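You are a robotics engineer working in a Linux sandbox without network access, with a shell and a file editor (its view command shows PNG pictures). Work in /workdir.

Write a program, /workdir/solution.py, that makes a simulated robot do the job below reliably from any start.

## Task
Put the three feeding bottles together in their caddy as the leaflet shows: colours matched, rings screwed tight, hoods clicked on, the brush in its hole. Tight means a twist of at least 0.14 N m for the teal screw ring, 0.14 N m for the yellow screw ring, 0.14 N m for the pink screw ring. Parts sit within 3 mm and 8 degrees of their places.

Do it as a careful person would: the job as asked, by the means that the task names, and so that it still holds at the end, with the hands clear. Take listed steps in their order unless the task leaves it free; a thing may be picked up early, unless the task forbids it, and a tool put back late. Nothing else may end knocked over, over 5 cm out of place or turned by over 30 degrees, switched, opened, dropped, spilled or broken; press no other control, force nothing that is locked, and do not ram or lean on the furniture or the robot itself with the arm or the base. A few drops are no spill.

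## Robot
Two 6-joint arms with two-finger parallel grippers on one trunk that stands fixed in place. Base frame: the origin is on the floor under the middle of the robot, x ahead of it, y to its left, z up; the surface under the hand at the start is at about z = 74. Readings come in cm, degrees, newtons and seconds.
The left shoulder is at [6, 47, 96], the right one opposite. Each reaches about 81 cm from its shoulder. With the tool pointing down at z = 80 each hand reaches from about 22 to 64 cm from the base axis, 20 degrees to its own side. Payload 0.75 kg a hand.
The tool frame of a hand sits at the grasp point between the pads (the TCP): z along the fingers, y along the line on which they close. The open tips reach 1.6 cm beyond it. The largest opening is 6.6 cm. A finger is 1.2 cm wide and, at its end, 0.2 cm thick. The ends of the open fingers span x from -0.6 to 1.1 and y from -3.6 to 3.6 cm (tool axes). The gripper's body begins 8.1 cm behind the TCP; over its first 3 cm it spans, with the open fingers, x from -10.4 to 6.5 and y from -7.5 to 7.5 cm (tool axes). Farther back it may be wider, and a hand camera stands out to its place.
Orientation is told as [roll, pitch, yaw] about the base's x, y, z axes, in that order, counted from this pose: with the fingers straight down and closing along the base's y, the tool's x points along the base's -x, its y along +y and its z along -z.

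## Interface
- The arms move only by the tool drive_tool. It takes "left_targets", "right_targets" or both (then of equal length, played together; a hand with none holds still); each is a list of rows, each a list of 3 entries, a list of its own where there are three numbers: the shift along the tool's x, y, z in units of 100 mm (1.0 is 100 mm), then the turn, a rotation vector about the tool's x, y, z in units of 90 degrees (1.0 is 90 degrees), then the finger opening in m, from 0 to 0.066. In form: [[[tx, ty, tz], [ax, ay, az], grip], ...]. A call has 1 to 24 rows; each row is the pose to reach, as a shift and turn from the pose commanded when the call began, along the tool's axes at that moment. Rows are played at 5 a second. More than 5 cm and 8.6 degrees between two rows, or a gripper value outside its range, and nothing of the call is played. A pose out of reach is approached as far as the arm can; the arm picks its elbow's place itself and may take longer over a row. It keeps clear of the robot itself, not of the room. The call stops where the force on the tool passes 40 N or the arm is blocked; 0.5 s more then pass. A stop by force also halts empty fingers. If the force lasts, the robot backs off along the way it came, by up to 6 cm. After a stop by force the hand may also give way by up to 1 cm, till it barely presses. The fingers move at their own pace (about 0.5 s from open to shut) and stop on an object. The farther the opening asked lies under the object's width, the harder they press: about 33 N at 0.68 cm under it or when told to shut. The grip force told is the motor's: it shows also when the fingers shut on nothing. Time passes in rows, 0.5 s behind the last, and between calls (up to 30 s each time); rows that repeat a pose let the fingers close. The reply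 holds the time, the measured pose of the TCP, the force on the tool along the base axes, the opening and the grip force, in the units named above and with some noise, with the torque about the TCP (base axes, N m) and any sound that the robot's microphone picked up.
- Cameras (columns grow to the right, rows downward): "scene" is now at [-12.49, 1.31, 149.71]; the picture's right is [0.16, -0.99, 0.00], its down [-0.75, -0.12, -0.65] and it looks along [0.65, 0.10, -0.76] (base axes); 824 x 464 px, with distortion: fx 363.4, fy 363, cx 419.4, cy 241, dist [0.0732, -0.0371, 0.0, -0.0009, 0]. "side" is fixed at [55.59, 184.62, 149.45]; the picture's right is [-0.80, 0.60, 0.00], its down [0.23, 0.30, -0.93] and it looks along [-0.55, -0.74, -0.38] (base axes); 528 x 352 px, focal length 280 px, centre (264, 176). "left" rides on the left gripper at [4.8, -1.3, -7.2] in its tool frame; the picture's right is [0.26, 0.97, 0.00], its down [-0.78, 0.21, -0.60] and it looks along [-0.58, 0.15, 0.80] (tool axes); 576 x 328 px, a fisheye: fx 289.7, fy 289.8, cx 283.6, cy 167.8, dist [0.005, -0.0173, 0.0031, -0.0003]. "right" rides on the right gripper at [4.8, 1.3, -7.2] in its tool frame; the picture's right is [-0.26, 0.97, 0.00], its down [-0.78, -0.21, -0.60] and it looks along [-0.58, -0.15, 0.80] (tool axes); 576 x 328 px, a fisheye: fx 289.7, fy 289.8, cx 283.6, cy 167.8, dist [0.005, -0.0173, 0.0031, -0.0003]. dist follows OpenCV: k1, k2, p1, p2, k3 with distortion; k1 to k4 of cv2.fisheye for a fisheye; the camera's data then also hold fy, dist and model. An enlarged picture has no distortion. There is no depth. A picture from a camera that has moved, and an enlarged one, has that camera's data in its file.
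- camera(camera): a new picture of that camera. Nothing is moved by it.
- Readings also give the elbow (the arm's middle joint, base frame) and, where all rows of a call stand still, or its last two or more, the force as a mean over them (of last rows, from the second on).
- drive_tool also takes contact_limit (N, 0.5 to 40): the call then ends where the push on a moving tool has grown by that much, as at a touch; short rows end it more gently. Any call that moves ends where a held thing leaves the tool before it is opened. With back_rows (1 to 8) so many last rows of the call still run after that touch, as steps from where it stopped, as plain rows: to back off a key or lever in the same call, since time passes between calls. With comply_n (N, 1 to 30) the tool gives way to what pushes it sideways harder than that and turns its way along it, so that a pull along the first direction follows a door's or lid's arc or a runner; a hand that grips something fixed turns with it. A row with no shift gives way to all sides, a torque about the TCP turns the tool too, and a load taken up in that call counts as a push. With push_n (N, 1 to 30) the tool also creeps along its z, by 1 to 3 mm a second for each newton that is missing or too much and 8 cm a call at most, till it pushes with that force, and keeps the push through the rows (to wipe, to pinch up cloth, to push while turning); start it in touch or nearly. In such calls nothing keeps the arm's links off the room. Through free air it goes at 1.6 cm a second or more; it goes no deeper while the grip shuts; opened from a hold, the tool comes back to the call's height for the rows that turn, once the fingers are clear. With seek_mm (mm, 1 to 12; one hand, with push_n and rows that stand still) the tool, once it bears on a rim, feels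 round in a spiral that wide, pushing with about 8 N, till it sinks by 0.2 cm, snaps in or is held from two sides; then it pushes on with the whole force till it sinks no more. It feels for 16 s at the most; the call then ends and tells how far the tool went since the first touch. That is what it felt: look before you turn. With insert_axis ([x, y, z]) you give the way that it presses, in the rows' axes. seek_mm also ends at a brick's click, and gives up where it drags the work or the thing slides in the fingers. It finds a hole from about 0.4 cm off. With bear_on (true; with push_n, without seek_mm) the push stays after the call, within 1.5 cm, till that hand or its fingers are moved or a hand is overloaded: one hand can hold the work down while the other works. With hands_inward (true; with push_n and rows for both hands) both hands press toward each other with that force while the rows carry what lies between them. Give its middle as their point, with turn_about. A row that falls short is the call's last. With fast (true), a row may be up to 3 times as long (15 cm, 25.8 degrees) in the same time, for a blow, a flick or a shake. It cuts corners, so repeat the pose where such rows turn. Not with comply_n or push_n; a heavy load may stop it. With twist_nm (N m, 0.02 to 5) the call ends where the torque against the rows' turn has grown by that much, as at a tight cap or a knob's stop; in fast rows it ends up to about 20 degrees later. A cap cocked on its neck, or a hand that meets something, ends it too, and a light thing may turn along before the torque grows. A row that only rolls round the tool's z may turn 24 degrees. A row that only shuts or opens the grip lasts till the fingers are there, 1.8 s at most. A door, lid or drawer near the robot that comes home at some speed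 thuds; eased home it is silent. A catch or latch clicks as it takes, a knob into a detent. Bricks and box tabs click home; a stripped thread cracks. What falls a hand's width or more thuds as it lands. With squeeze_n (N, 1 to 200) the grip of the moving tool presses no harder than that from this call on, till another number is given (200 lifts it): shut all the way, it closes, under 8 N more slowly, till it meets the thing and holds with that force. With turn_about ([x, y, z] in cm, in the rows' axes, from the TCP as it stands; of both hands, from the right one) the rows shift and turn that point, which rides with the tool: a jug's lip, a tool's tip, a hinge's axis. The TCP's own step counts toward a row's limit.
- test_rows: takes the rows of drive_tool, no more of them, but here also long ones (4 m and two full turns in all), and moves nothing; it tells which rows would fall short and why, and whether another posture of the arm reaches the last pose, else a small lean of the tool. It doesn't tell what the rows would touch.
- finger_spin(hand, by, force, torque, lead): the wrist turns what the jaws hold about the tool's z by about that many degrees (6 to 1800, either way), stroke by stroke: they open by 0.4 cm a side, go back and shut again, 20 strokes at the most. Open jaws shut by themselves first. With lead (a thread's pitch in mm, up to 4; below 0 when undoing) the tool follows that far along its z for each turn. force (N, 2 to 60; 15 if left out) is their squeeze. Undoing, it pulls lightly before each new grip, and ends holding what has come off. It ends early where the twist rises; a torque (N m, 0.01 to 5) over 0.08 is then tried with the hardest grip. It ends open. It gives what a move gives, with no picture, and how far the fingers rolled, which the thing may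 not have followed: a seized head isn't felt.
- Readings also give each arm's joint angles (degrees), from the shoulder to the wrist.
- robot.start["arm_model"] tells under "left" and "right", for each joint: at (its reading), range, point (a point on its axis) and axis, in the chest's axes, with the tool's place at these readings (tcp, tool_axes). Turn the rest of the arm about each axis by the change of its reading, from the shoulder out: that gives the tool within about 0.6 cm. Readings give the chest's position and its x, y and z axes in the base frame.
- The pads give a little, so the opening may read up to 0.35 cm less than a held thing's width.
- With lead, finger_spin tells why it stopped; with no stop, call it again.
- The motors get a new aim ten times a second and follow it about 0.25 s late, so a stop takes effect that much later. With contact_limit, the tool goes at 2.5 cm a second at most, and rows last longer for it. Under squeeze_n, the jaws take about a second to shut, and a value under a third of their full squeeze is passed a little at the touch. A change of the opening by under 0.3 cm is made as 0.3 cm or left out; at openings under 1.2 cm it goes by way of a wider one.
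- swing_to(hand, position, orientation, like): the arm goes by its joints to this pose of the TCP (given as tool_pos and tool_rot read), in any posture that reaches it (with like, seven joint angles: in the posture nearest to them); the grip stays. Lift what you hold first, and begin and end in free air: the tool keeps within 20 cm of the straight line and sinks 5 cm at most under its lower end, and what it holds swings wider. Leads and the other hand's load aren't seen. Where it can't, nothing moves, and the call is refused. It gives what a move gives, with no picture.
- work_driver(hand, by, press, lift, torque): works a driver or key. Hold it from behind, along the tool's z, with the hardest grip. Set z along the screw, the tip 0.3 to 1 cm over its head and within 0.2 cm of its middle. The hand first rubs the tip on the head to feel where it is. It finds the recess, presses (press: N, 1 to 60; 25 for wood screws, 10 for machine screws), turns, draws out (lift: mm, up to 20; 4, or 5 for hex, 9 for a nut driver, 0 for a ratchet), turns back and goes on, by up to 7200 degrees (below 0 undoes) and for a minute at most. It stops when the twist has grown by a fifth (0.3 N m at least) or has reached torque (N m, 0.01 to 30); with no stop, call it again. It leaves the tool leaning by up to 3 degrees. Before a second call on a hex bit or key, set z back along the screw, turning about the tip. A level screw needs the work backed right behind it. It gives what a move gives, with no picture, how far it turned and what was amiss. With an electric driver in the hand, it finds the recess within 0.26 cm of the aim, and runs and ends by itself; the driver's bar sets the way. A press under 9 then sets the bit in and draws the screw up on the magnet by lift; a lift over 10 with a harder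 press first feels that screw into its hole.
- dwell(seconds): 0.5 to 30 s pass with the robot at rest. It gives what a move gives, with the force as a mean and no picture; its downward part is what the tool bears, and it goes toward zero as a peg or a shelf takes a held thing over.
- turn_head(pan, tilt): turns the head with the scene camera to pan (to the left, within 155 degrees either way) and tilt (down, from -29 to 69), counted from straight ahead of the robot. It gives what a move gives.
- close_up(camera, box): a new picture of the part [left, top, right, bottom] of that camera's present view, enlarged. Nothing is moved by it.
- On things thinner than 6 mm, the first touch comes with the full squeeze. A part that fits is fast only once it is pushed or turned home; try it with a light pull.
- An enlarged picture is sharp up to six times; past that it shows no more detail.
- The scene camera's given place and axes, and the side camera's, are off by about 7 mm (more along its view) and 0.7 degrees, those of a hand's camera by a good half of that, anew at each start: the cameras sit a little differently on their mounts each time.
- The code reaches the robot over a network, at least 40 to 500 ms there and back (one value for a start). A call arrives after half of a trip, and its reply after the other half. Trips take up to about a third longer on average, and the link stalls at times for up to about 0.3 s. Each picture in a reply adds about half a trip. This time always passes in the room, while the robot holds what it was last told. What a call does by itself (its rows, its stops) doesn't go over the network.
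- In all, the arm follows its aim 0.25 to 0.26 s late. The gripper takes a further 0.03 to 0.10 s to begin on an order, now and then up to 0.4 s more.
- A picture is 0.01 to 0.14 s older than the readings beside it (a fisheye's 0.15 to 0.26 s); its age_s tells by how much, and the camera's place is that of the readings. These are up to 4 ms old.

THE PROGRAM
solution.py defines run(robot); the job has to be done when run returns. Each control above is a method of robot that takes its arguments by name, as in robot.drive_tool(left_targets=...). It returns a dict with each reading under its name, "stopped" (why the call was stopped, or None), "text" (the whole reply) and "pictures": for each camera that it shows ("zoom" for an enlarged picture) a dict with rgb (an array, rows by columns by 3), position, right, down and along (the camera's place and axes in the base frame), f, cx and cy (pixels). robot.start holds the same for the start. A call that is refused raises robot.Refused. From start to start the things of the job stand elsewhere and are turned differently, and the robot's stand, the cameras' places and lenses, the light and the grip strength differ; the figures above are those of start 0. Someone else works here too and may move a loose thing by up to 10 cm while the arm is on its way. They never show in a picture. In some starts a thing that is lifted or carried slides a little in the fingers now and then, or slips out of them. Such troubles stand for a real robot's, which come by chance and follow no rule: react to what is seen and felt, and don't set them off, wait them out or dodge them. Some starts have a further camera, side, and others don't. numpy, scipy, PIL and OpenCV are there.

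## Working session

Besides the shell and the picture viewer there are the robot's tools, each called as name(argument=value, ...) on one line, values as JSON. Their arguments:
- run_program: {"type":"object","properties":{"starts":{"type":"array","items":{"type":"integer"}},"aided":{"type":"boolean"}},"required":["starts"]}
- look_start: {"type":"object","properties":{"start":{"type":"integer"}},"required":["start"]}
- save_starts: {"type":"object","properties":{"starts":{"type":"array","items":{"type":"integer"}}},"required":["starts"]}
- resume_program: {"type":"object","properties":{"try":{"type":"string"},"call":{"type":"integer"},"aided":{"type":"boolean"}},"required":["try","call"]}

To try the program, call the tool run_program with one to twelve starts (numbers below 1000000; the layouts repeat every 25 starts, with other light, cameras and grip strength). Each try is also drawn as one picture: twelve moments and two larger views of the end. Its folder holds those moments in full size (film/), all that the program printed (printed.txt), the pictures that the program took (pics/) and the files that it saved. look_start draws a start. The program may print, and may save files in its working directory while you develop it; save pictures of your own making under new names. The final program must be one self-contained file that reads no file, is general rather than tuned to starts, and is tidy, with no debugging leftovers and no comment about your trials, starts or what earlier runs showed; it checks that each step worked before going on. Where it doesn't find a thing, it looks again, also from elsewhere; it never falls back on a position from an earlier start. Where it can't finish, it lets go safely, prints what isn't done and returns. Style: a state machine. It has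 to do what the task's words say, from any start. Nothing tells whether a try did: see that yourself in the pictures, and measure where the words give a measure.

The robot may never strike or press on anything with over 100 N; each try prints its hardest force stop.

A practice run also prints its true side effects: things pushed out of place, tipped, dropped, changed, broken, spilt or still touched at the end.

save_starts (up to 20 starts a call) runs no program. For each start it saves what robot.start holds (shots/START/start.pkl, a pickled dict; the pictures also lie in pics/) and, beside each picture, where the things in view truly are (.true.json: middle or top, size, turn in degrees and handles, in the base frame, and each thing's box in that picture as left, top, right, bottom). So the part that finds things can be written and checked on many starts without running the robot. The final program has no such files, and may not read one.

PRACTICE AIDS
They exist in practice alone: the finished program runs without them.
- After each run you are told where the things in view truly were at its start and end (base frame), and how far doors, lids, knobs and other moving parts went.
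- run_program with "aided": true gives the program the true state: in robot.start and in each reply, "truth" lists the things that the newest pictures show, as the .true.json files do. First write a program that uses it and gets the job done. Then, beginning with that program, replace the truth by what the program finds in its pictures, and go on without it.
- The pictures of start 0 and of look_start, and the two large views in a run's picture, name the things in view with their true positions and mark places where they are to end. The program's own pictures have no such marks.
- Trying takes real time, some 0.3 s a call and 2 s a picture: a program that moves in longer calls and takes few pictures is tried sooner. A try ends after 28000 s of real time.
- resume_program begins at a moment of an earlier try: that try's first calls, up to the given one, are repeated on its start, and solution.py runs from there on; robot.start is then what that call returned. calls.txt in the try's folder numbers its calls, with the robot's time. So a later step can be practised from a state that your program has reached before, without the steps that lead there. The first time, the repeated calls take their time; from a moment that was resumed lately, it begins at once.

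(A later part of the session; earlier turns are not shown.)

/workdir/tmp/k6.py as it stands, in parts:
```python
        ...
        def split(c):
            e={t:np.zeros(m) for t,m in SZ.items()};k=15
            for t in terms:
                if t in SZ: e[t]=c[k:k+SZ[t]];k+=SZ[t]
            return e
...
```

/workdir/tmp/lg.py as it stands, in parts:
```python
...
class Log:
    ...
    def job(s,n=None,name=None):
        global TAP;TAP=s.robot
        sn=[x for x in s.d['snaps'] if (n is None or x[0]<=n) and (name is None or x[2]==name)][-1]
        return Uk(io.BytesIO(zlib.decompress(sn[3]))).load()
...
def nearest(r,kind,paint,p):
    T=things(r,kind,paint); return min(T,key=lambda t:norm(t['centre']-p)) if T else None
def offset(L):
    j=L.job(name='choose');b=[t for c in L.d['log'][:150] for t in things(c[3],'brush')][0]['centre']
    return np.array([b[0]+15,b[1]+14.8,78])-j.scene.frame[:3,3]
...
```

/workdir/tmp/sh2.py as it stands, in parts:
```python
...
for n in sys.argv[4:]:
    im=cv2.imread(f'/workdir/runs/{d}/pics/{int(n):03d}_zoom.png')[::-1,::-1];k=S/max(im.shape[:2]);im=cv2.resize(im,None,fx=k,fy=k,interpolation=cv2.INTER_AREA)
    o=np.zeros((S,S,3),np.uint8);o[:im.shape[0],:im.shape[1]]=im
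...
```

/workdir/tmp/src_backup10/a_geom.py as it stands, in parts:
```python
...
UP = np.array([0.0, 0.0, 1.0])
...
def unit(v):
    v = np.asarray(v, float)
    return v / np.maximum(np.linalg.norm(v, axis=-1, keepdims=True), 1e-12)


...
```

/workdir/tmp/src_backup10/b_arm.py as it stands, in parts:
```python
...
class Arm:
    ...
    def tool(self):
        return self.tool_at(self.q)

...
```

View /workdir/tmp/a.png

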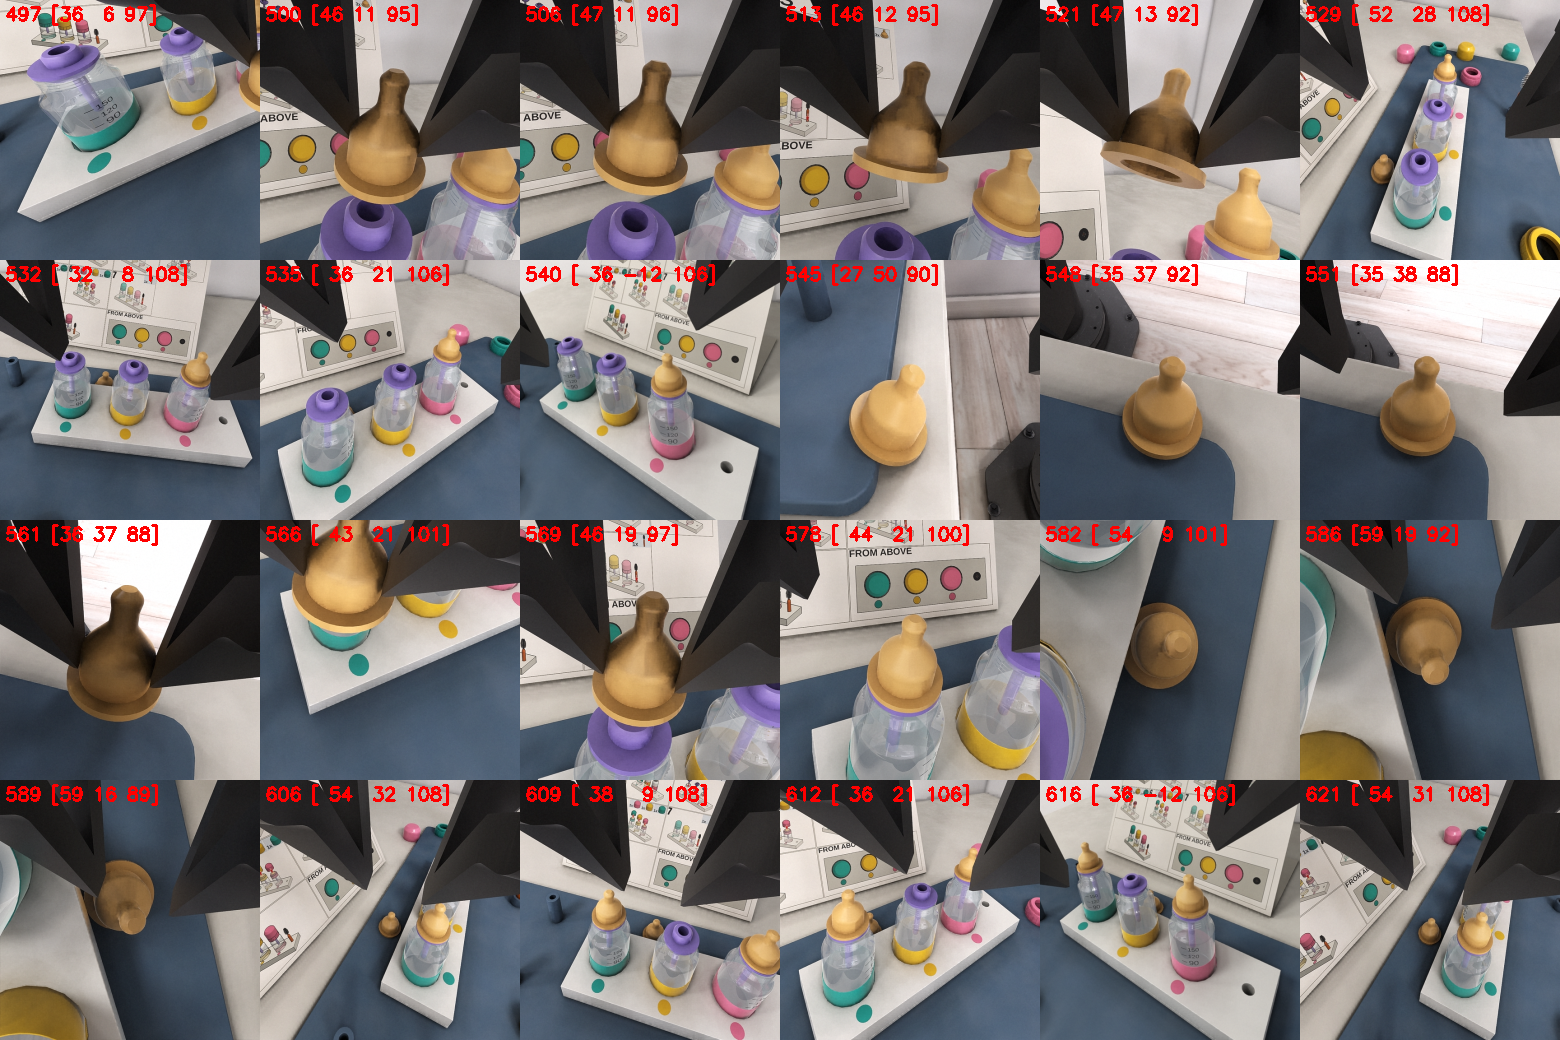

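```bash
cd /workdir/tmp; export OMP_NUM_THREADS=1; cat > t72.py <<'E'
import glob,re,collections
# every insert with a failed peck: turn in the hand after each try
N=collections.Counter()
for d in sorted(glob.glob('/workdir/runs/02[5-7]*')+glob.glob('/workdir/runs/03[0-6]*')):
    try: L=open(d+'/notes.txt').read().split('\n')
    except: continue
    cur=None
    for l in L:
        if not l: continue
        w=l.split('] ',1)[1]
        if w.startswith('STATE'):
            if cur is not None:
                kind=cur[0].split()[-1];N[kind,'all']+=1
                if any(x.startswith('turn') for x in cur[1:]) or any('SETB' in x for x in cur): N[kind,'retry']+=1;print(d[-12:],n,*cur,'->',w.split()[1])
            cur=[' '.join(w.split()[2:])] if w.startswith('STATE insert') else None;n=l.split()[0][1:]
        elif cur is not None:
            m=re.match(r'peck (\S+) miss 0 lag (\S+)',w)
            if m: cur.append('lag'+m[2])
            m=re.match(r'in hand .* moved \[(.*?)\] (\S+) share (\S+)',w)
            if m: cur.append(f'turn{float(m[2]):.0f}/{m[3]}')
            if w.startswith('SETBACK'): cur.append('SETBACK '+w[8:70])
print(N)
E
python3 t72.py | cut -c1-260; grep -n close_up ../runs/038_start217/calls.txt | awk -F: '{print NR": "$2}' | sed -n 108,128p; ls ../runs/038_start217/pics/*zoom.png | sed 's/.*pics.//; s/_zoom.png//' | sort -n | awk '{print NR": "$1}' | sed -n 108,128p | tr '\n' ' '
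```

```text
/025_start53 234 pink bottle lag1.01 turn1/0.74 lag0.09 lag0.23 -> release
/025_start58 599 teal ring lag0.72 turn2/0.92 lag0.73 turn2/0.92 lag0.74 turn2/0.90 lag0.73 turn0/0.90 lag0.78 turn0/0.90 lag0.18 lag0.07 -> release
/025_start70 435 tan teat lag0.46 turn2/0.73 lag-0.01 lag0.26 -> release
/025_start70 512 tan teat SETBACK the left arm was stopped: stopped in row 1 (left hand): the he -> recover
/026_start75 440 tan teat lag0.49 turn7/0.88 lag0.57 turn7/0.87 lag0.88 turn0/0.84 lag0.61 turn1/0.82 lag0.85 turn1/0.85 lag0.60 turn4/0.73 lag0.93 turn5/0.71 lag0.05 lag0.30 -> release
/026_start75 516 tan teat lag0.49 turn2/0.88 lag0.46 turn7/0.89 lag0.42 turn7/0.85 lag0.76 turn13/0.85 lag0.07 lag0.17 -> release
/026_start75 770 pink ring lag0.80 turn0/0.88 lag0.24 lag0.15 -> release
/026_start76 254 pink bottle lag0.98 turn0/0.81 lag0.48 turn0/0.81 lag1.02 turn1/0.78 lag0.08 lag0.53 -> release
/026_start76 826 pink ring lag0.64 turn1/0.77 lag-0.31 lag0.09 -> release
/026_start77 257 yellow bottle lag0.70 turn6/0.92 lag0.06 lag0.15 -> release
/026_start77 593 teal ring lag0.72 turn0/0.91 lag0.79 turn1/0.89 lag0.80 turn2/0.81 lag0.84 turn0/0.80 lag0.15 lag0.10 -> release
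/026_start77 964 teal hood lag0.46 turn1/0.74 lag0.10 -> release
/026_start77 1007 yellow hood lag0.47 turn3/0.74 lag0.48 turn3/0.69 lag0.14 -> release
/026_start77 1051 pink hood lag0.46 turn3/0.68 lag0.54 turn2/0.69 lag0.14 -> release
/026_start77 1110 orange brush lag0.86 turn0/0.75 lag-0.04 lag0.05 -> release
/026_start78 231 pink bottle lag0.97 turn0/0.79 lag0.40 turn1/0.77 lag1.04 turn2/0.79 lag0.12 lag0.20 -> release
/026_start78 462 tan teat lag0.66 turn0/0.82 lag0.84 turn3/0.80 lag0.01 lag0.23 -> release
/026_start78 504 tan teat SETBACK the left arm was stopped: stopped in row 5 (left hand): the he -> recover
/026_start78 571 teal ring lag0.19 lag0.40 turn6/0.93 lag0.85 turn1/0.92 lag0.24 lag0.34 -> release
/026_start78 688 yellow ring lag-0.24 lag0.53 turn1/0.84 lag2.03 turn0/0.86 lag-0.12 lag0.19 -> release
/026_start78 1057 yellow hood lag0.54 turn0/0.72 lag0.17 -> release
/026_start82 650 yellow ring lag0.72 turn2/0.76 lag0.70 turn2/0.71 lag0.74 turn0/0.71 lag0.74 turn0/0.72 lag0.73 turn0/0.71 lag-0.13 lag0.06 -> release
/026_start86 467 tan teat SETBACK the right arm was stopped: stopped in row 5 (right hand): the  -> recover
/026_start86 699 yellow ring lag0.16 lag0.49 turn2/0.71 lag0.79 turn1/0.69 lag0.84 turn0/0.69 lag0.67 turn2/0.70 lag0.73 turn1/0.69 lag0.11 lag0.10 -> release
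/026_start86 876 pink ring lag0.14 lag0.45 turn2/0.77 lag0.72 turn0/0.74 lag0.49 turn0/0.74 lag0.80 turn0/0.76 lag0.13 lag0.08 -> release
/026_start86 1214 orange brush lag1.05 turn0/0.71 lag0.93 turn0/0.73 lag-0.02 lag0.09 -> release
/026_start87 326 purple vent lag0.65 turn4/0.77 lag0.19 -> release
/026_start87 742 pink ring lag0.59 turn4/0.84 lag0.19 lag0.51 turn3/0.83 lag0.81 turn1/0.84 lag0.75 turn0/0.86 lag0.16 lag0.07 -> release
/026_start87 873 teal hood lag0.41 turn1/0.79 lag0.49 turn0/0.80 lag0.44 turn0/0.81 lag0.57 turn0/0.81 lag0.55 turn0/0.81 lag0.03 -> release
/026_start87 971 pink hood lag0.41 turn3/0.64 lag0.36 turn4/0.70 lag0.46 turn2/0.67 lag0.09 -> release
/026_start88 1126 teal hood lag0.45 turn0/0.70 lag0.61 turn0/0.69 lag0.04 -> release
/026_start89 1029 yellow hood lag0.51 turn4/0.72 lag0.59 turn1/0.71 lag0.30 -> release
/026_start93 507 tan teat lag0.47 turn1/0.83 lag0.39 lag0.58 -> release
/026_start93 550 teal ring lag0.66 turn2/0.80 lag0.11 lag0.03 -> release
027_start109 814 pink ring lag0.19 lag0.48 turn4/0.89 lag0.18 lag0.42 turn6/0.85 lag0.48 turn1/0.81 lag0.84 turn0/0.81 lag0.81 turn0/0.79 lag0.11 lag0.13 -> release
027_start109 961 teal hood lag0.52 turn0/0.71 lag0.15 -> release
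027_start109 1006 yellow hood lag0.47 turn1/0.70 lag0.16 -> release
027_start109 1091 orange brush lag1.37 turn0/0.75 lag1.25 turn0/0.67 lag1.26 turn0/0.64 lag1.26 turn0/0.63 lag1.27 turn0/0.66 lag1.26 turn0/0.64 lag1.25 turn0/0.65 lag1.27 turn0/0.66 lag1.23 turn0/0.64 lag0.00 lag0.45 -> release
/027_start79 997 yellow hood lag0.63 turn0/0.71 lag0.10 -> release
/027_start80 660 yellow ring lag0.91 turn0/0.85 lag0.01 lag0.17 -> release
/027_start80 1065 orange brush lag1.24 turn0/0.73 lag1.01 turn0/0.71 lag0.87 turn0/0.73 lag0.15 lag0.06 -> release
/027_start81 668 teal ring lag0.76 turn1/0.88 lag0.11 lag0.10 -> release
/027_start81 1152 teal hood lag0.48 turn2/0.73 lag0.10 -> release
/027_start81 1258 pink hood lag0.45 turn1/0.69 lag0.21 -> release
/027_start83 382 purple vent lag0.69 turn2/0.66 lag-0.00 -> release
/027_start83 430 tan teat lag0.42 turn10/0.82 lag0.33 lag0.55 -> release
/027_start83 502 tan teat lag0.51 turn0/0.66 lag0.64 turn9/0.67 lag0.49 turn9/0.73 lag0.58 turn8/0.72 lag0.07 lag0.18 -> release
/027_start83 849 pink ring lag0.32 lag0.57 turn1/0.72 lag1.86 turn3/0.73 lag-0.28 lag0.12 -> release
/027_start90 536 teal ring lag0.86 turn2/0.83 lag-0.08 lag0.15 -> release
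/027_start90 1073 pink hood lag0.57 turn4/0.66 lag0.53 turn7/0.60 lag0.55 turn4/0.75 lag0.23 -> release
/027_start91 1029 orange brush lag0.79 turn0/0.77 lag0.56 turn0/0.75 lag0.07 lag-0.07 -> release
/027_start92 376 tan teat lag0.48 turn1/0.81 lag-0.28 lag-0.01 -> release
/027_start92 454 tan teat lag0.47 turn2/0.86 lag0.40 turn1/0.91 lag0.59 turn21/0.16 SETBACK the tan teat is not in the hand -> recover
/027_start92 648 yellow ring lag0.83 turn1/0.89 lag0.67 turn5/0.90 lag0.83 turn1/0.89 lag0.20 lag0.14 -> release
/027_start97 503 tan teat lag0.42 turn2/0.86 lag0.54 turn3/0.77 lag0.47 turn7/0.77 lag0.07 lag0.10 -> release
/027_start97 554 tan teat lag0.41 turn4/0.87 lag0.01 lag0.34 -> release
/027_start97 902 pink ring lag0.66 turn2/0.83 lag0.10 lag0.41 turn2/0.87 lag0.70 turn0/0.82 lag0.70 turn0/0.85 lag0.72 turn0/0.84 lag-0.17 lag-0.01 -> release
/027_start97 1167 orange brush lag0.86 turn0/0.79 lag0.80 turn0/0.77 lag0.01 lag-0.09 -> release
/027_start98 1070 pink hood lag0.53 turn0/0.75 lag0.68 turn0/0.73 lag0.82 turn0/0.73 lag0.15 -> release
/027_start98 1137 orange brush lag0.91 turn0/0.77 lag0.75 turn0/0.76 lag0.79 turn0/0.81 lag0.12 lag-0.03 -> release
030_start121 777 pink ring lag0.46 turn4/0.88 lag0.55 turn4/0.84 lag0.66 turn1/0.83 lag0.02 lag-0.04 -> release
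030_start122 503 tan teat lag0.44 turn0/0.84 lag0.15 lag0.25 -> release
030_start122 541 tan teat lag0.36 lag0.61 turn3/0.81 lag0.73 turn0/0.77 lag0.16 lag0.15 -> release
030_start122 594 teal ring lag0.71 turn0/0.80 lag0.71 turn1/0.79 lag0.69 turn0/0.80 lag0.63 turn0/0.81 lag0.69 turn0/0.81 lag0.11 lag0.02 -> release
030_start122 1092 teal hood lag0.38 turn1/0.58 lag0.07 -> release
030_start122 1136 yellow hood lag0.39 turn1/0.69 lag0.38 turn2/0.67 lag0.58 turn2/0.71 lag0.02 -> release
030_start122 1190 pink hood lag0.46 turn0/0.59 lag0.47 turn3/0.63 lag0.04 -> release
030_start123 432 tan teat lag0.43 turn18/0.76 lag0.33 lag0.27 -> release
030_start123 905 pink ring lag0.77 turn3/0.62 lag0.78 turn2/0.70 lag0.08 lag0.12 -> release
030_start123 1096 teal hood lag0.42 turn6/0.64 lag0.64 turn0/0.67 lag0.14 -> release
030_start124 591 teal ring lag0.74 turn2/0.90 lag0.75 turn2/0.91 lag0.80 turn0/0.91 lag0.79 turn0/0.92 lag0.32 lag0.12 -> release
030_start124 1130 teal hood lag0.46 turn4/0.60 lag0.70 turn2/0.58 lag0.62 turn1/0.54 lag0.66 turn3/0.61 lag0.12 -> release
030_start124 1231 pink hood lag0.35 turn3/0.53 lag0.23 -> release
030_start129 227 yellow bottle lag0.56 turn0/0.85 lag0.10 lag0.13 -> release
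030_start130 502 teal ring lag0.85 turn0/0.74 lag0.21 lag0.15 -> release
030_start130 931 yellow hood lag0.53 turn2/0.67 lag0.68 turn2/0.65 lag0.12 -> release
030_start133 465 tan teat lag0.49 turn1/0.79 lag0.61 turn5/0.78 lag0.56 turn2/0.79 lag0.46 turn11/0.82 SETBACK there is no room for the left hand at the tan teat -> recover
030_start133 625 teal ring lag0.86 turn0/0.84 lag0.18 lag0.11 -> release
030_start133 1045 yellow hood lag0.56 turn1/0.60 lag0.14 -> release
030_start133 1136 orange brush lag1.22 turn0/0.70 lag1.06 turn0/0.69 lag1.04 turn0/0.74 lag-0.02 lag0.25 -> release
030_start134 492 tan teat lag0.42 turn2/0.80 lag0.54 turn5/0.77 lag0.44 turn6/0.84 lag0.52 turn1/0.86 lag0.35 lag0.60 -> release
030_start134 843 pink ring lag0.76 turn1/0.85 lag-0.07 lag0.08 -> release
030_start134 1001 yellow hood lag0.69 turn1/0.70 lag0.51 turn0/0.71 lag0.11 -> release
030_start134 1053 pink hood lag0.41 turn1/0.61 lag0.51 turn1/0.64 lag0.13 -> release
030_start140 486 tan teat lag0.53 SETBACK the left arm was stopped: stopped in row 5 (left hand): the he -> recover
030_start140 520 tan teat lag0.02 SETBACK the left arm was stopped: stopped in row 1 (left hand): the he -> recover
030_start141 223 yellow bottle lag0.53 turn0/0.84 lag-0.00 lag0.17 -> release
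030_start141 506 tan teat lag0.43 turn9/0.81 lag0.47 turn14/0.72 lag0.43 turn20/0.69 lag0.47 turn13/0.72 lag0.01 lag0.15 -> release
030_start141 596 teal ring lag0.10 lag0.51 turn1/0.86 lag0.11 lag0.44 turn2/0.88 lag0.17 lag0.49 turn3/0.89 lag0.75 turn0/0.88 lag0.11 lag0.07 -> release
030_start141 724 yellow ring lag0.14 lag0.48 turn1/0.84 lag0.07 lag0.06 -> release
030_start141 986 teal hood lag0.59 turn0/0.75 lag0.13 -> release
033_start142 444 tan teat lag0.34 lag0.65 turn11/0.77 lag0.71 turn2/0.77 lag0.64 turn1/0.79 lag0.63 turn1/0.78 lag0.62 turn3/0.80 lag0.40 turn1/0.74 lag-0.09 lag0.19 -> release
033_start142 541 teal ring lag0.64 turn7/0.86 lag0.17 lag0.13 -> release
033_start143 546 tan teat lag0.52 turn5/0.83 lag0.17 lag0.27 -> release
033_start143 791 yellow ring lag0.61 turn4/0.81 lag-0.08 lag0.07 -> release
033_start143 1077 yellow hood lag0.47 turn1/0.65 lag0.47 turn0/0.67 lag0.04 -> release
033_start144 389 tan teat lag0.46 turn3/0.81 lag0.43 turn6/0.80 lag0.49 turn3/0.72 lag0.47 turn5/0.75 lag0.34 lag0.24 -> release
033_start144 544 tan teat lag0.46 turn0/0.82 lag0.47 turn1/0.89 lag0.41 turn0/0.87 lag0.41 turn1/0.89 lag0.04 lag0.11 -> release
033_start144 768 yellow ring lag0.73 turn3/0.79 lag0.74 turn2/0.80 lag0.12 lag0.34 -> release
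033_start144 1103 yellow hood lag0.47 turn2/0.66 lag0.51 turn2/0.68 lag0.48 turn3/0.67 lag0.07 -> release
033_start145 249 yellow bottle lag0.85 turn0/0.85 lag-0.07 lag0.20 -> release
033_start145 437 tan teat lag0.51 turn3/0.83 lag0.55 turn7/0.75 lag0.70 turn2/0.73 lag0.32 lag0.33 -> release
033_start145 487 tan teat lag0.02 SETBACK the left arm was stopped: stopped in row 1 (left hand): the he -> recover
033_start145 585 teal ring lag0.41 turn13/0.79 lag0.37 lag0.60 turn18/0.87 lag0.34 lag0.40 -> release
033_start145 1054 yellow hood lag0.57 turn2/0.73 lag0.52 turn4/0.67 lag0.74 turn3/0.61 lag0.17 -> release
033_start146 446 tan teat lag0.45 turn2/0.90 lag0.47 turn0/0.86 lag-0.07 lag0.10 -> release
033_start146 488 tan teat lag0.54 turn2/0.88 lag0.43 turn8/0.88 lag0.50 turn6/0.79 lag0.56 turn0/0.77 lag0.02 lag0.09 -> release
033_start146 817 pink ring lag0.73 turn2/0.82 lag0.69 turn2/0.83 lag0.85 turn0/0.81 lag0.81 turn0/0.82 lag0.83 turn0/0.82 lag-0.21 lag0.11 -> release
033_start146 1150 orange brush lag0.79 turn0/0.79 lag0.70 turn0/0.77 lag0.01 lag-0.11 -> release
033_start147 965 teal hood lag0.41 turn0/0.74 lag0.48 turn0/0.75 lag0.01 -> release
033_start147 1010 yellow hood lag0.46 turn2/0.68 lag0.48 turn1/0.64 lag0.51 turn0/0.62 lag0.01 -> release
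033_start148 449 tan teat lag0.43 turn1/0.78 lag0.58 turn3/0.77 lag-0.04 lag0.26 -> release
033_start148 493 tan teat lag0.46 turn2/0.86 lag0.51 turn3/0.86 lag-0.04 lag0.14 -> release
033_start148 869 pink ring lag0.85 turn0/0.79 lag0.25 lag0.49 turn3/0.75 lag-0.03 lag0.17 -> release
033_start148 1062 teal hood lag0.71 turn3/0.59 lag0.64 turn2/0.60 lag0.48 turn5/0.50 lag0.16 -> release
033_start148 1113 yellow hood lag0.65 turn0/0.75 lag0.18 -> release
033_start149 660 yellow ring lag0.47 turn11/0.76 lag0.72 turn2/0.76 lag0.75 turn1/0.77 lag0.05 lag0.05 -> release
033_start149 829 pink ring lag0.21 lag0.40 turn4/0.86 lag0.14 lag0.47 turn3/0.83 lag0.13 lag0.39 -> release
033_start149 964 teal hood lag0.56 turn2/0.78 lag0.07 -> release
033_start149 1092 orange brush lag0.67 turn0/0.70 lag0.76 turn0/0.71 lag0.75 turn0/0.73 lag0.72 turn0/0.70 lag0.10 lag-0.02 -> release
033_start150 615 yellow ring lag0.71 turn4/0.83 lag0.65 turn8/0.78 lag0.82 turn1/0.76 lag0.59 turn8/0.61 lag0.27 lag0.14 -> release
033_start150 870 teal hood lag0.50 turn2/0.68 lag0.13 -> release
033_start150 991 orange brush lag0.76 turn0/0.68 lag0.08 lag0.01 -> release
033_start151 260 pink bottle lag0.97 turn0/0.78 lag-0.01 lag0.19 -> release
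033_start151 435 tan teat lag0.62 turn8/0.80 lag-0.03 lag0.24 -> release
033_start154 1153 pink ring lag0.77 turn0/0.79 lag0.06 lag0.36 -> release
033_start154 1338 teal hood lag0.59 turn1/0.64 lag0.40 turn1/0.64 lag0.30 -> release
034_start154 1535 orange brush lag0.66 turn0/0.68 lag0.63 turn0/0.64 lag0.61 turn0/0.66 lag0.03 lag0.83 turn14/0.61 lag0.87 turn0/0.80 lag0.69 turn0/0.72 lag0.71 turn0/0.81 lag0.71 turn0/0.78 lag0.71 turn0/0.74 lag0.72 turn0/0.80 SETBACK the orange brush does 
034_start154 1633 orange brush lag0.90 turn0/0.83 lag0.28 lag0.17 -> release
036_start205 472 tan teat SETBACK the left arm was stopped: stopped in row 3 (left hand): the he -> recover
036_start205 949 yellow hood lag0.44 turn3/0.70 lag0.55 turn1/0.75 lag0.17 -> release
036_start206 957 teal hood lag0.64 turn3/0.64 lag0.42 turn6/0.58 lag0.54 turn2/0.55 lag0.15 -> release
036_start206 1077 pink hood lag0.47 turn2/0.69 lag0.12 -> release
036_start207 669 yellow ring lag0.82 turn1/0.78 lag0.69 turn0/0.77 lag0.12 lag0.35 -> release
036_start207 959 teal hood lag0.57 turn1/0.69 lag0.15 -> release
036_start208 565 teal ring lag0.26 lag0.49 turn5/0.86 lag0.77 turn1/0.87 lag0.24 lag0.21 -> release
036_start208 939 teal hood lag0.51 turn6/0.70 lag0.33 -> release
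036_start209 520 tan teat lag0.66 turn5/0.80 lag0.43 turn3/0.89 lag-0.23 lag0.00 -> release
036_start209 1032 pink hood lag0.44 turn0/0.62 lag0.55 turn1/0.64 lag0.10 -> release
036_start210 557 tan teat lag0.47 turn3/0.80 lag0.50 turn3/0.78 lag0.77 turn2/0.86 lag0.71 turn2/0.84 lag0.57 turn5/0.78 -> carry
036_start211 454 tan teat lag0.55 turn3/0.77 lag0.51 turn2/0.77 lag0.54 turn0/0.82 lag0.13 lag0.20 -> release
036_start211 723 yellow ring lag0.83 turn2/0.67 lag0.96 turn0/0.65 lag0.19 lag0.14 -> release
036_start211 1048 teal hood lag0.48 turn2/0.71 lag0.14 -> release
036_start212 427 tan teat lag0.42 turn0/0.89 lag0.75 turn5/0.82 lag0.45 turn10/0.87 lag0.59 turn0/0.78 lag0.58 turn1/0.79 -> carry
036_start212 463 tan teat lag0.60 turn0/0.82 lag0.63 turn5/0.81 lag0.86 SETBACK the left arm was stopped: stopped in row 4 (left hand): the he -> recover
036_start212 1032 yellow hood lag0.60 turn1/0.80 lag0.12 -> release
036_start213 542 tan teat lag0.43 turn5/0.82 lag0.31 lag0.38 -> release
036_start214 474 tan teat lag0.48 turn2/0.85 lag0.42 turn5/0.81 lag0.45 turn7/0.79 lag0.50 turn1/0.84 lag0.52 turn0/0.83 -> carry
036_start214 508 tan teat lag0.55 turn0/0.84 lag0.58 turn2/0.84 lag0.73 turn0/0.83 lag0.63 turn2/0.84 lag0.45 turn10/0.86 SETBACK the tan teat does not go into its place -> recover
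036_start214 565 tan teat lag0.43 turn2/0.84 lag0.40 turn1/0.80 lag0.44 turn0/0.82 lag0.27 lag0.45 -> release
036_start214 773 teal ring lag0.59 turn4/0.85 lag0.09 lag-0.01 -> release
036_start214 1175 teal hood lag0.37 turn1/0.64 lag0.33 -> release
036_start214 1249 yellow hood lag0.37 turn2/0.70 lag0.60 turn0/0.73 lag0.17 -> release
036_start215 431 tan teat lag0.55 turn2/0.79 SETBACK there is no room for the left hand at the tan teat -> recover
036_start215 1007 yellow hood lag0.46 turn5/0.60 lag0.65 turn2/0.65 lag0.67 turn0/0.67 lag0.17 -> release
036_start216 462 tan teat lag0.46 turn9/0.77 lag0.09 lag0.06 -> release
036_start216 751 yellow ring lag0.22 lag0.56 turn2/0.87 lag0.11 lag0.12 -> release
036_start216 907 pink ring lag0.80 turn2/0.81 lag0.49 turn2/0.87 lag0.84 turn0/0.85 lag0.21 lag0.15 -> release
036_start216 1049 teal hood lag0.55 turn0/0.76 lag0.20 -> release
036_start216 1094 yellow hood lag0.57 turn0/0.67 lag0.17 -> release
Counter({('bottle', 'all'): 187, ('teat', 'all'): 186, ('vent', 'all'): 182, ('ring', 'all'): 177, ('hood', 'all'): 177, ('brush', 'all'): 59, ('hood', 'retry'): 49, ('teat', 'retry'): 45, ('ring', 'retry'): 43, ('brush', 'retry'): 13, ('bottle', 'retry'): 8, 
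108: 435 832.7 s close_up
109: 438 835.7 s close_up
110: 445 844.0 s close_up
111: 448 848.4 s close_up
112: 451 852.1 s close_up
113: 457 861.2 s close_up
114: 464 872.8 s close_up
115: 471 884.9 s close_up
116: 479 899.6 s close_up
117: 482 905.7 s close_up
118: 485 914.4 s close_up
119: 489 924.8 s close_up
120: 494 944.2 s close_up
121: 497 950.2 s close_up
122: 500 953.2 s close_up
123: 510 964.6 s close_up
124: 514 974.8 s close_up
125: 517 978.2 s close_up
126: 526 992.7 s close_up
127: 530 1013.0 s close_up
128: 534 1021.0 s close_up
108: 484 109: 487 110: 494 111: 497 112: 500 113: 506 114: 513 115: 521 116: 529 117: 532 118: 535 119: 540 120: 545 121: 548 122: 551 123: 561 124: 566 125: 569 126: 578 127: 582 128: 586 
```

```bash
cd /workdir; grep -n "def in_hand" -A32 src/e_scene.py; grep -n "def tracked" -A16 src/e_scene.py; sed -n 122,165p src/d_parts.py
```

```text
178:    def in_hand(self, part, view):
179-        """The pose of a part that may have slid or swung between the fingers, and the share that fits.
180-
181-        A picture hardly tells how the slim brush leans toward the camera; it keeps its lean unless it has moved."""
182-        shape, tool, held = PAINTED[part.kind], view.tool, inverse(view.tool) @ part.pose
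183-        pinched = view.gap / TEAT_WIDTH if part.kind == "teat" and 2 < view.gap < TEAT_WIDTH else 1
184-        squash = tool @ np.diag([1, pinched, 1, 1]) @ inverse(tool)
185-        eyes, rays = edge_rays([view], [self.unexplained(view, part.paint, [part])], part.middle,
186-                               shape.radius + 2, 300)
187-        if len(rays) < 30:
188-            return part.pose, 0.0
189-        eyes, rays, best = apply(inverse(tool), eyes), rays @ tool[:3, :3], (part.pose, 0.0)
190-        for (swing, slide), by_colour in itertools.product(SLIPS, (False, True)):
191-            start = pose(about(1, swing), [0, 0, slide]) @ held
192-            if by_colour:
193-                start = fit_shape(shape, start, eyes, rays, (0.8, 0.5, 0.3, 0.2, 0.12, 0.08), (1, 0.15, 1, 2, 12, 2))[0]
194-            place, share = self.tracked(part, tool @ start, [view], (0.5, 0.2, 0.5, 3, 8, 3), tool[:3, :3], squash)
195-            if share > best[1] + 0.02:
196-                best = place, share
197-            if by_colour and best[1] > 0.7:
198-                break
199-        if part.kind == "brush":
200-            foot = best[0][:3, 3]
201-            sight = unit(foot - view.eye)
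202-            shift = np.cross(sight, np.cross(foot - part.pose[:3, 3], sight))
203-            if norm(shift) < 0.5:
204-                return shifted(part.pose, shift), best[1]
205-        return best
206-
207-    # -- finding the parts
208-
209-    def agreement(self, kind, place, views, masks, without=()):
210-        """How well a placed part covers its colour (0 to 1), and how many views' worth of it is in sight."""
155:    def tracked(self, part, start, views, spread, axes=np.eye(3), squash=np.eye(4)):
156-        """A part's pose fitted to the edges near a start, and the share of its contour that fits.
157-
158-        spread tells how far it may lie from the start, in the given axes."""
159-        middle = pose(position=PAINTED[part.kind].centre)
160-        first = at = start @ middle
161-        basis = np.kron(np.eye(2), axes)
162-        stiffness = basis @ np.diag(np.array(spread, float) ** -2) @ basis.T
163-        for scale in (0.3, 0.2, 0.12, 0.08, 0.05, 0.035, 0.025, 0.025):
164-            found = [self.traced(part, squash @ at @ inverse(middle), view, scale) for view in views]
165-            points, normals, miss, merit = map(np.concatenate, zip(*found))
166-            if not len(points):
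167-                return start, 0.0
168-            slope = np.c_[normals, np.radians(np.cross(points - at[:3, 3], normals))]
169-            drift, step = np.r_[at[:3, 3] - first[:3, 3], turn_of(at[:3, :3] @ first[:3, :3].T)], np.zeros(6)
170-            for _ in range(3):
171-                fit = 1 / (1 + ((miss - slope @ step) / scale) ** 2)
    """Move a shape till the rays graze it; spread tells how far it may lie from its start.

    All outlines may lie a pixel or so too far in or out. Gives the pose and the share of the rays that fit."""
    middle = pose(position=shape.centre)
    first = at = start @ middle
    stiffness = np.diag(np.r_[spread, 0.001] ** -2)
    for scale in scales:
        axes = at[:3, :3]
        own_eyes, own_rays = (eyes - at[:3, 3]) @ axes + shape.centre, rays @ axes
        miss, touch, normal = shape.graze(own_eyes, own_rays, max(0.12, min(scale, 0.3)))
        slope = np.c_[normal @ axes.T, np.radians(np.cross(touch - shape.centre, normal)) @ axes.T,
                      norm(touch - own_eyes)]
        weight = 60 / len(rays) / scale ** 2 / (1 + (miss / scale) ** 2) ** 2
        drift = np.r_[at[:3, 3] - first[:3, 3], turn_of(axes @ first[:3, :3].T), 0]
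        at = nudged(at, np.linalg.solve(slope.T @ (weight[:, None] * slope) + stiffness,
                                        slope.T @ (weight * miss) - stiffness @ drift)[:6])
    return at @ inverse(middle), np.mean(1 / (1 + (miss / scale) ** 2))


def edge_rays(views, masks, centre, radius, most):
    """Eyes and rays of the masks' outlines that pass near a point."""
    eyes, rays = [np.zeros((0, 3))], [np.zeros((0, 3))]
    for view, mask in zip(views, masks):
        found = view.rays(view.outline(mask))
        found = found[(norm(np.cross(centre - view.eye, found)) < radius) & (found @ (centre - view.eye) > 0)]
        rays.append(found[np.random.default_rng(0).permutation(len(found))[:most]])
        eyes.append(np.tile(view.eye, (len(rays[-1]), 1)))
    return np.vstack(eyes), np.vstack(rays)


def middle_of(kind, place):
    return apply(place, PAINTED[kind].centre[None])[0]


def passing(shape, place, eye, rays, within=0.7):
    """For each ray: how near it passes a placed shape, and at what depth."""
    centre = apply(place, shape.centre[None])[0] - eye
    miss, depth = norm(np.cross(centre, rays)) - shape.radius, rays @ centre
    near = (miss < within) & (depth > 0)
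    miss[~near] = np.maximum(miss[~near], within)
    if near.any():
        own_eye = (eye - place[:3, 3]) @ place[:3, :3]
        miss[near], touch, _ = shape.graze(own_eye, rays[near] @ place[:3, :3], 0.25)
        depth[near] = norm(touch - own_eye)
```

```bash
cd /workdir/tmp; export OMP_NUM_THREADS=1 OPENBLAS_NUM_THREADS=1; cat > t73.py <<'E'
from lg import *
# truth at each teat peck: offset of the teat's foot from the vent along tool x / y, height, tilt
for run,sts in (('036',range(205,217)),('033',[142,143,144,145,146,147,148,149,150,151,152,154])):
  for st in sts:
    L=Log(run,st);cur=None
    for l in L.d['notes']:
        n=int(l[1:].split()[0]);w=l.split('] ',1)[1]
        if w.startswith('STATE'):
            if cur: print(st,*cur)
            cur=None
            if w.startswith('STATE insert tan'):
                j=L.job(n,'insert');cur=[n,j.arm.name[0],j.hold.slant,j.hold.roll,f'gap {j.arm.gap:.2f}'];seat=j.place[:3,3];y=j.arm.tool[:3,1]*[1,1,0];y=unit(y);x=np.cross(y,UP);off=offset(L)
        elif cur:
            m=re.match(r'peck 0.3 miss 0 lag (\S+)',w)
            if m:
                r=L.calls[n][3];t=nearest(r,'teat','tan',seat+off);v=nearest(r,'vent','purple',seat+off-4*UP)
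                if t and v:
                    d=np.array(t['centre'])-v['centre'];cur.append(f"| {m[1]} x{d@x:+.1f} y{d@y:+.1f} h{d[2]-4.8:.1f} t{t['tilt']:.0f}")
E
python3 t73.py
```

```text
205 407 r 25 0 gap 2.76 | -0.03 x-0.1 y-0.1 h0.1 t1
205 438 r 25 0 gap 2.76 | -0.07 x+0.1 y+0.1 h0.1 t3
205 472 l 25 0 gap 2.73
206 421 r 25 0 gap 2.64 | 0.05 x+0.0 y+0.0 h0.2 t0
206 457 l 25 0 gap 2.76 | 0.01 x-0.2 y-0.0 h0.2 t6
206 488 l 25 0 gap 2.67 | 0.33 x-0.1 y-0.1 h0.7 t1
207 405 r 25 0 gap 2.74 | -0.09 x-0.1 y+0.1 h-0.0 t2
207 440 l 25 0 gap 2.59 | 0.31 x+0.0 y+0.0 h0.7 t0
207 498 l 15 0 gap 2.77 | -0.02 x+0.1 y+0.1 h0.1 t3
208 430 l 25 0 gap 2.73 | 0.39 x+0.4 y-0.1 h0.6 t12
208 465 r 15 0 gap 2.76 | -0.31 x-0.1 y+0.1 h-0.1 t2
208 500 l 25 0 gap 2.76 | 0.03 x+0.0 y+0.0 h0.2 t1
209 459 r 25 0 gap 2.75 | 0.03 x-0.1 y-0.0 h0.2 t1
209 490 l 25 0 gap 2.74 | 0.00 x+0.0 y+0.1 h0.1 t2
209 520 l 25 0 gap 2.75 | 0.66 x-0.1 y-0.1 h0.9 t5 | 0.43 x+0.0 y+0.1 h0.6 t3 | -0.23 x+0.0 y+0.0 h-0.1 t1
210 462 r 15 0 gap 2.74 | 0.02 x+0.1 y-0.0 h0.3 t1
210 523 l 15 0 gap 2.74 | -0.02 x-0.1 y-0.1 h0.2 t2
210 557 r 35 0 gap 2.60 | 0.47 x+0.0 y+0.0 h0.7 t2 | 0.50 x+0.1 y+0.0 h0.8 t3 | 0.77 x+0.1 y-0.2 h0.9 t2 | 0.71 x-0.2 y+0.2 h0.8 t3 | 0.57 x-0.3 y-0.1 h0.6 t6
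210 593 r 35 0 gap 2.89 | 0.05 x+0.1 y-0.1 h0.2 t0
211 454 r 35 0 gap 2.66 | 0.55 x-0.1 y-0.2 h0.7 t4 | 0.51 x+0.1 y+0.1 h0.6 t2 | 0.54 x+0.1 y+0.0 h0.6 t0 | 0.13 x+0.0 y+0.0 h0.1 t0
211 509 l 35 0 gap 2.74 | 0.15 x+0.1 y-0.1 h0.3 t1
211 542 l 25 0 gap 2.66 | 0.39 x+0.3 y-0.1 h0.6 t6
212 396 l 25 0 gap 2.77 | 0.05 x-0.1 y+0.0 h0.1 t2
212 427 l 25 0 gap 2.69 | 0.42 x+0.0 y+0.0 h0.5 t0 | 0.75 x+0.4 y-0.7 h0.4 t6 | 0.45 x+0.4 y-0.2 h0.5 t9 | 0.59 x+0.1 y+0.1 h0.6 t1 | 0.58 x-0.1 y+0.1 h0.6 t0
212 463 l 25 0 gap 2.70 | 0.60 x+0.1 y-0.0 h0.6 t1 | 0.63 x+0.3 y-0.0 h0.7 t4 | 0.86 x-0.1 y+0.2 h0.9 t1
212 509 l 45 0 gap 2.74 | -0.16 x+0.0 y+0.0 h-0.0 t1
213 478 r 45 0 gap 2.70 | 0.05 x+0.2 y-0.1 h0.2 t7
213 511 r 25 0 gap 2.67 | 0.21 x+0.3 y-0.1 h0.6 t7
213 542 r 25 0 gap 2.67 | 0.43 x+0.2 y+0.0 h0.7 t5 | 0.31 x+0.7 y-0.1 h0.5 t19
214 474 l 25 0 gap 2.59 | 0.48 x+0.0 y+0.0 h0.7 t1 | 0.42 x+0.2 y+0.1 h0.7 t4 | 0.45 x+0.4 y-0.1 h0.8 t7 | 0.50 x-0.1 y+0.0 h0.7 t1 | 0.52 x+0.0 y+0.0 h0.7 t1
214 508 l 25 0 gap 2.59 | 0.55 x+0.0 y+0.0 h0.7 t1 | 0.58 x+0.1 y-0.0 h0.7 t0 | 0.73 x-0.1 y+0.3 h0.9 t1 | 0.63 x+0.0 y-0.4 h0.8 t2 | 0.45 x-0.4 y-0.0 h0.6 t11
214 565 l 25 0 gap 2.66 | 0.43 x-0.1 y-0.0 h0.7 t3 | 0.40 x+0.1 y+0.0 h0.7 t1 | 0.44 x+0.0 y-0.1 h0.7 t1 | 0.27 x-0.8 y-0.1 h0.5 t18
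214 615 l 25 0 gap 2.59 | 0.32 x+0.8 y-0.0 h0.5 t18
214 706 l 35 0 gap 2.63 | -0.10 x+0.0 y+0.0 h0.1 t1
215 395 r 25 0 gap 2.71 | 0.12 x+0.0 y+0.0 h0.2 t1
215 431 l 25 0 gap 2.66 | 0.55 x+0.0 y+0.0 h0.7 t2
215 504 l 15 0 gap 2.67 | 0.28 x+0.0 y+0.0 h0.7 t2
215 538 r 35 0 gap 2.75 | -0.03 x+0.1 y+0.1 h-0.0 t2
216 462 l 25 0 gap 2.61 | 0.46 x-0.3 y+0.1 h0.5 t8 | 0.09 x+0.3 y+0.1 h0.2 t9
216 497 l 25 0 gap 2.77 | 0.01 x+0.2 y+0.1 h0.2 t6
216 556 r 15 0 gap 2.77 | 0.05 x-0.1 y-0.1 h0.3 t2
142 377 r 25 0 gap 2.74 | -0.05 x-0.2 y+0.1 h0.1 t1
142 410 l 25 0 gap 2.74 | 0.02 x+0.2 y-0.1 h0.1 t5
142 444 l 25 0 gap 2.56 | 0.34 x+0.4 y-0.0 h0.7 t7 | 0.71 x+0.0 y+0.0 h0.7 t4 | 0.64 x+0.1 y-0.1 h0.6 t2 | 0.63 x-0.1 y+0.0 h0.6 t3 | 0.62 x-0.2 y-0.1 h0.6 t4 | 0.40 x+0.0 y+0.0 h0.5 t2 | -0.09 x-0.1 y+0.1 h-0.0 t1
143 480 l 35 0 gap 2.77 | -0.04 x+0.0 y+0.0 h0.2 t1
143 515 r 25 0 gap 2.73 | 0.22 x+0.4 y+0.1 h0.5 t12
143 546 r 25 0 gap 2.73 | 0.52 x-0.0 y-0.4 h0.8 t5 | 0.17 x-0.2 y+0.2 h0.4 t9
144 389 l 25 0 gap 2.68 | 0.46 x-0.2 y-0.1 h0.6 t4 | 0.43 x+0.1 y+0.4 h0.7 t6 | 0.49 x+0.1 y+0.1 h0.6 t0 | 0.47 x-0.3 y-0.1 h0.6 t5 | 0.34 x-0.1 y-0.1 h0.6 t5
144 470 l 35 0 gap 2.76 | -0.08 x+0.0 y+0.0 h0.1 t0
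144 544 l 35 0 gap 2.68 | 0.46 x-0.1 y-0.1 h0.6 t2 | 0.47 x+0.1 y-0.0 h0.6 t1 | 0.41 x+0.1 y-0.0 h0.5 t0 | 0.41 x-0.1 y+0.0 h0.6 t1 | 0.04 x-0.1 y-0.1 h0.1 t0
145 437 r 25 0 gap 2.65 | 0.51 x+0.1 y+0.0 h0.7 t2 | 0.55 x+0.2 y-0.0 h0.7 t6 | 0.70 x+0.1 y+0.0 h0.6 t1 | 0.32 x+0.0 y+0.0 h0.3 t2
145 487 l 25 0 gap 2.74 | 0.02 x-0.1 y+0.0 h0.0 t1
145 520 l 25 0 gap 2.74 | 0.08 x-0.1 y+0.0 h0.2 t3
146 446 l 25 0 gap 2.65 | 0.45 x-0.1 y+0.0 h0.7 t2 | 0.47 x+0.0 y+0.0 h0.6 t1 | -0.07 x+0.0 y+0.0 h0.1 t1
146 488 l 25 0 gap 2.58 | 0.54 x+0.0 y+0.0 h0.7 t0 | 0.43 x+0.3 y+0.1 h0.6 t7 | 0.50 x+0.3 y-0.0 h0.7 t5 | 0.56 x+0.0 y+0.0 h0.7 t1 | 0.02 x-0.1 y-0.1 h0.2 t0
146 542 l 35 0 gap 2.75 | -0.14 x+0.0 y+0.0 h0.1 t2
147 457 l 25 0 gap 2.75 | -0.02 x+0.2 y+0.1 h0.2 t5
147 490 l 35 0 gap 2.75 | -0.02 x+0.1 y+0.0 h0.2 t5
147 521 l 55 0 gap 2.75 | -0.25 x-0.1 y-0.1 h0.0 t1
148 416 l 35 0 gap 2.75 | 0.35 x-0.4 y-0.0 h0.5 t12
148 449 l 25 0 gap 2.67 | 0.43 x+0.0 y+0.0 h0.6 t1 | 0.58 x+0.2 y-0.0 h0.6 t3 | -0.04 x+0.0 y+0.0 h-0.0 t2
148 493 l 25 0 gap 2.67 | 0.46 x+0.0 y+0.0 h0.6 t1 | 0.51 x+0.1 y+0.1 h0.7 t3 | -0.04 x-0.1 y-0.1 h0.0 t2
149 405 l 25 0 gap 2.76 | 0.15 x+0.4 y-0.1 h0.3 t12
149 439 r 25 0 gap 2.74 | -0.09 x+0.1 y-0.1 h0.1 t1
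149 472 l 25 0 gap 2.76 | -0.25 x-0.1 y+0.1 h-0.0 t0
150 407 r 25 0 gap 2.67 | 0.38 x+0.6 y-0.0 h0.6 t14
150 443 l 25 0 gap 2.73 | -0.06 x+0.1 y+0.0 h0.1 t2
150 473 l 35 0 gap 2.67 | 0.18 x-0.2 y+0.0 h0.6 t4
151 435 r 45 0 gap 2.75 | 0.62 x+0.3 y-0.3 h0.8 t5 | -0.03 x+0.1 y+0.1 h-0.0 t2
151 476 l 35 0 gap 2.65 | 0.05 x+0.0 y+0.0 h0.1 t1
151 509 l 25 0 gap 2.69 | 0.34 x+0.1 y+0.1 h0.7 t2
152 459 r 35 0 gap 2.71 | -0.01 x+0.0 y+0.0 h0.2 t0
152 487 r 25 0 gap 2.74 | 0.01 x+0.0 y+0.0 h0.2 t2
152 547 r 25 0 gap 2.74 | 0.04 x-0.1 y+0.0 h0.2 t0
154 798 l 65 180 gap 2.75 | 0.00 x-0.1 y-0.0 h0.2 t2
154 829 l 25 0 gap 2.65 | 0.30 x+0.2 y+0.0 h0.7 t7
154 863 r 25 0 gap 2.69 | 0.26 x+0.1 y-0.1 h0.7 t1
```

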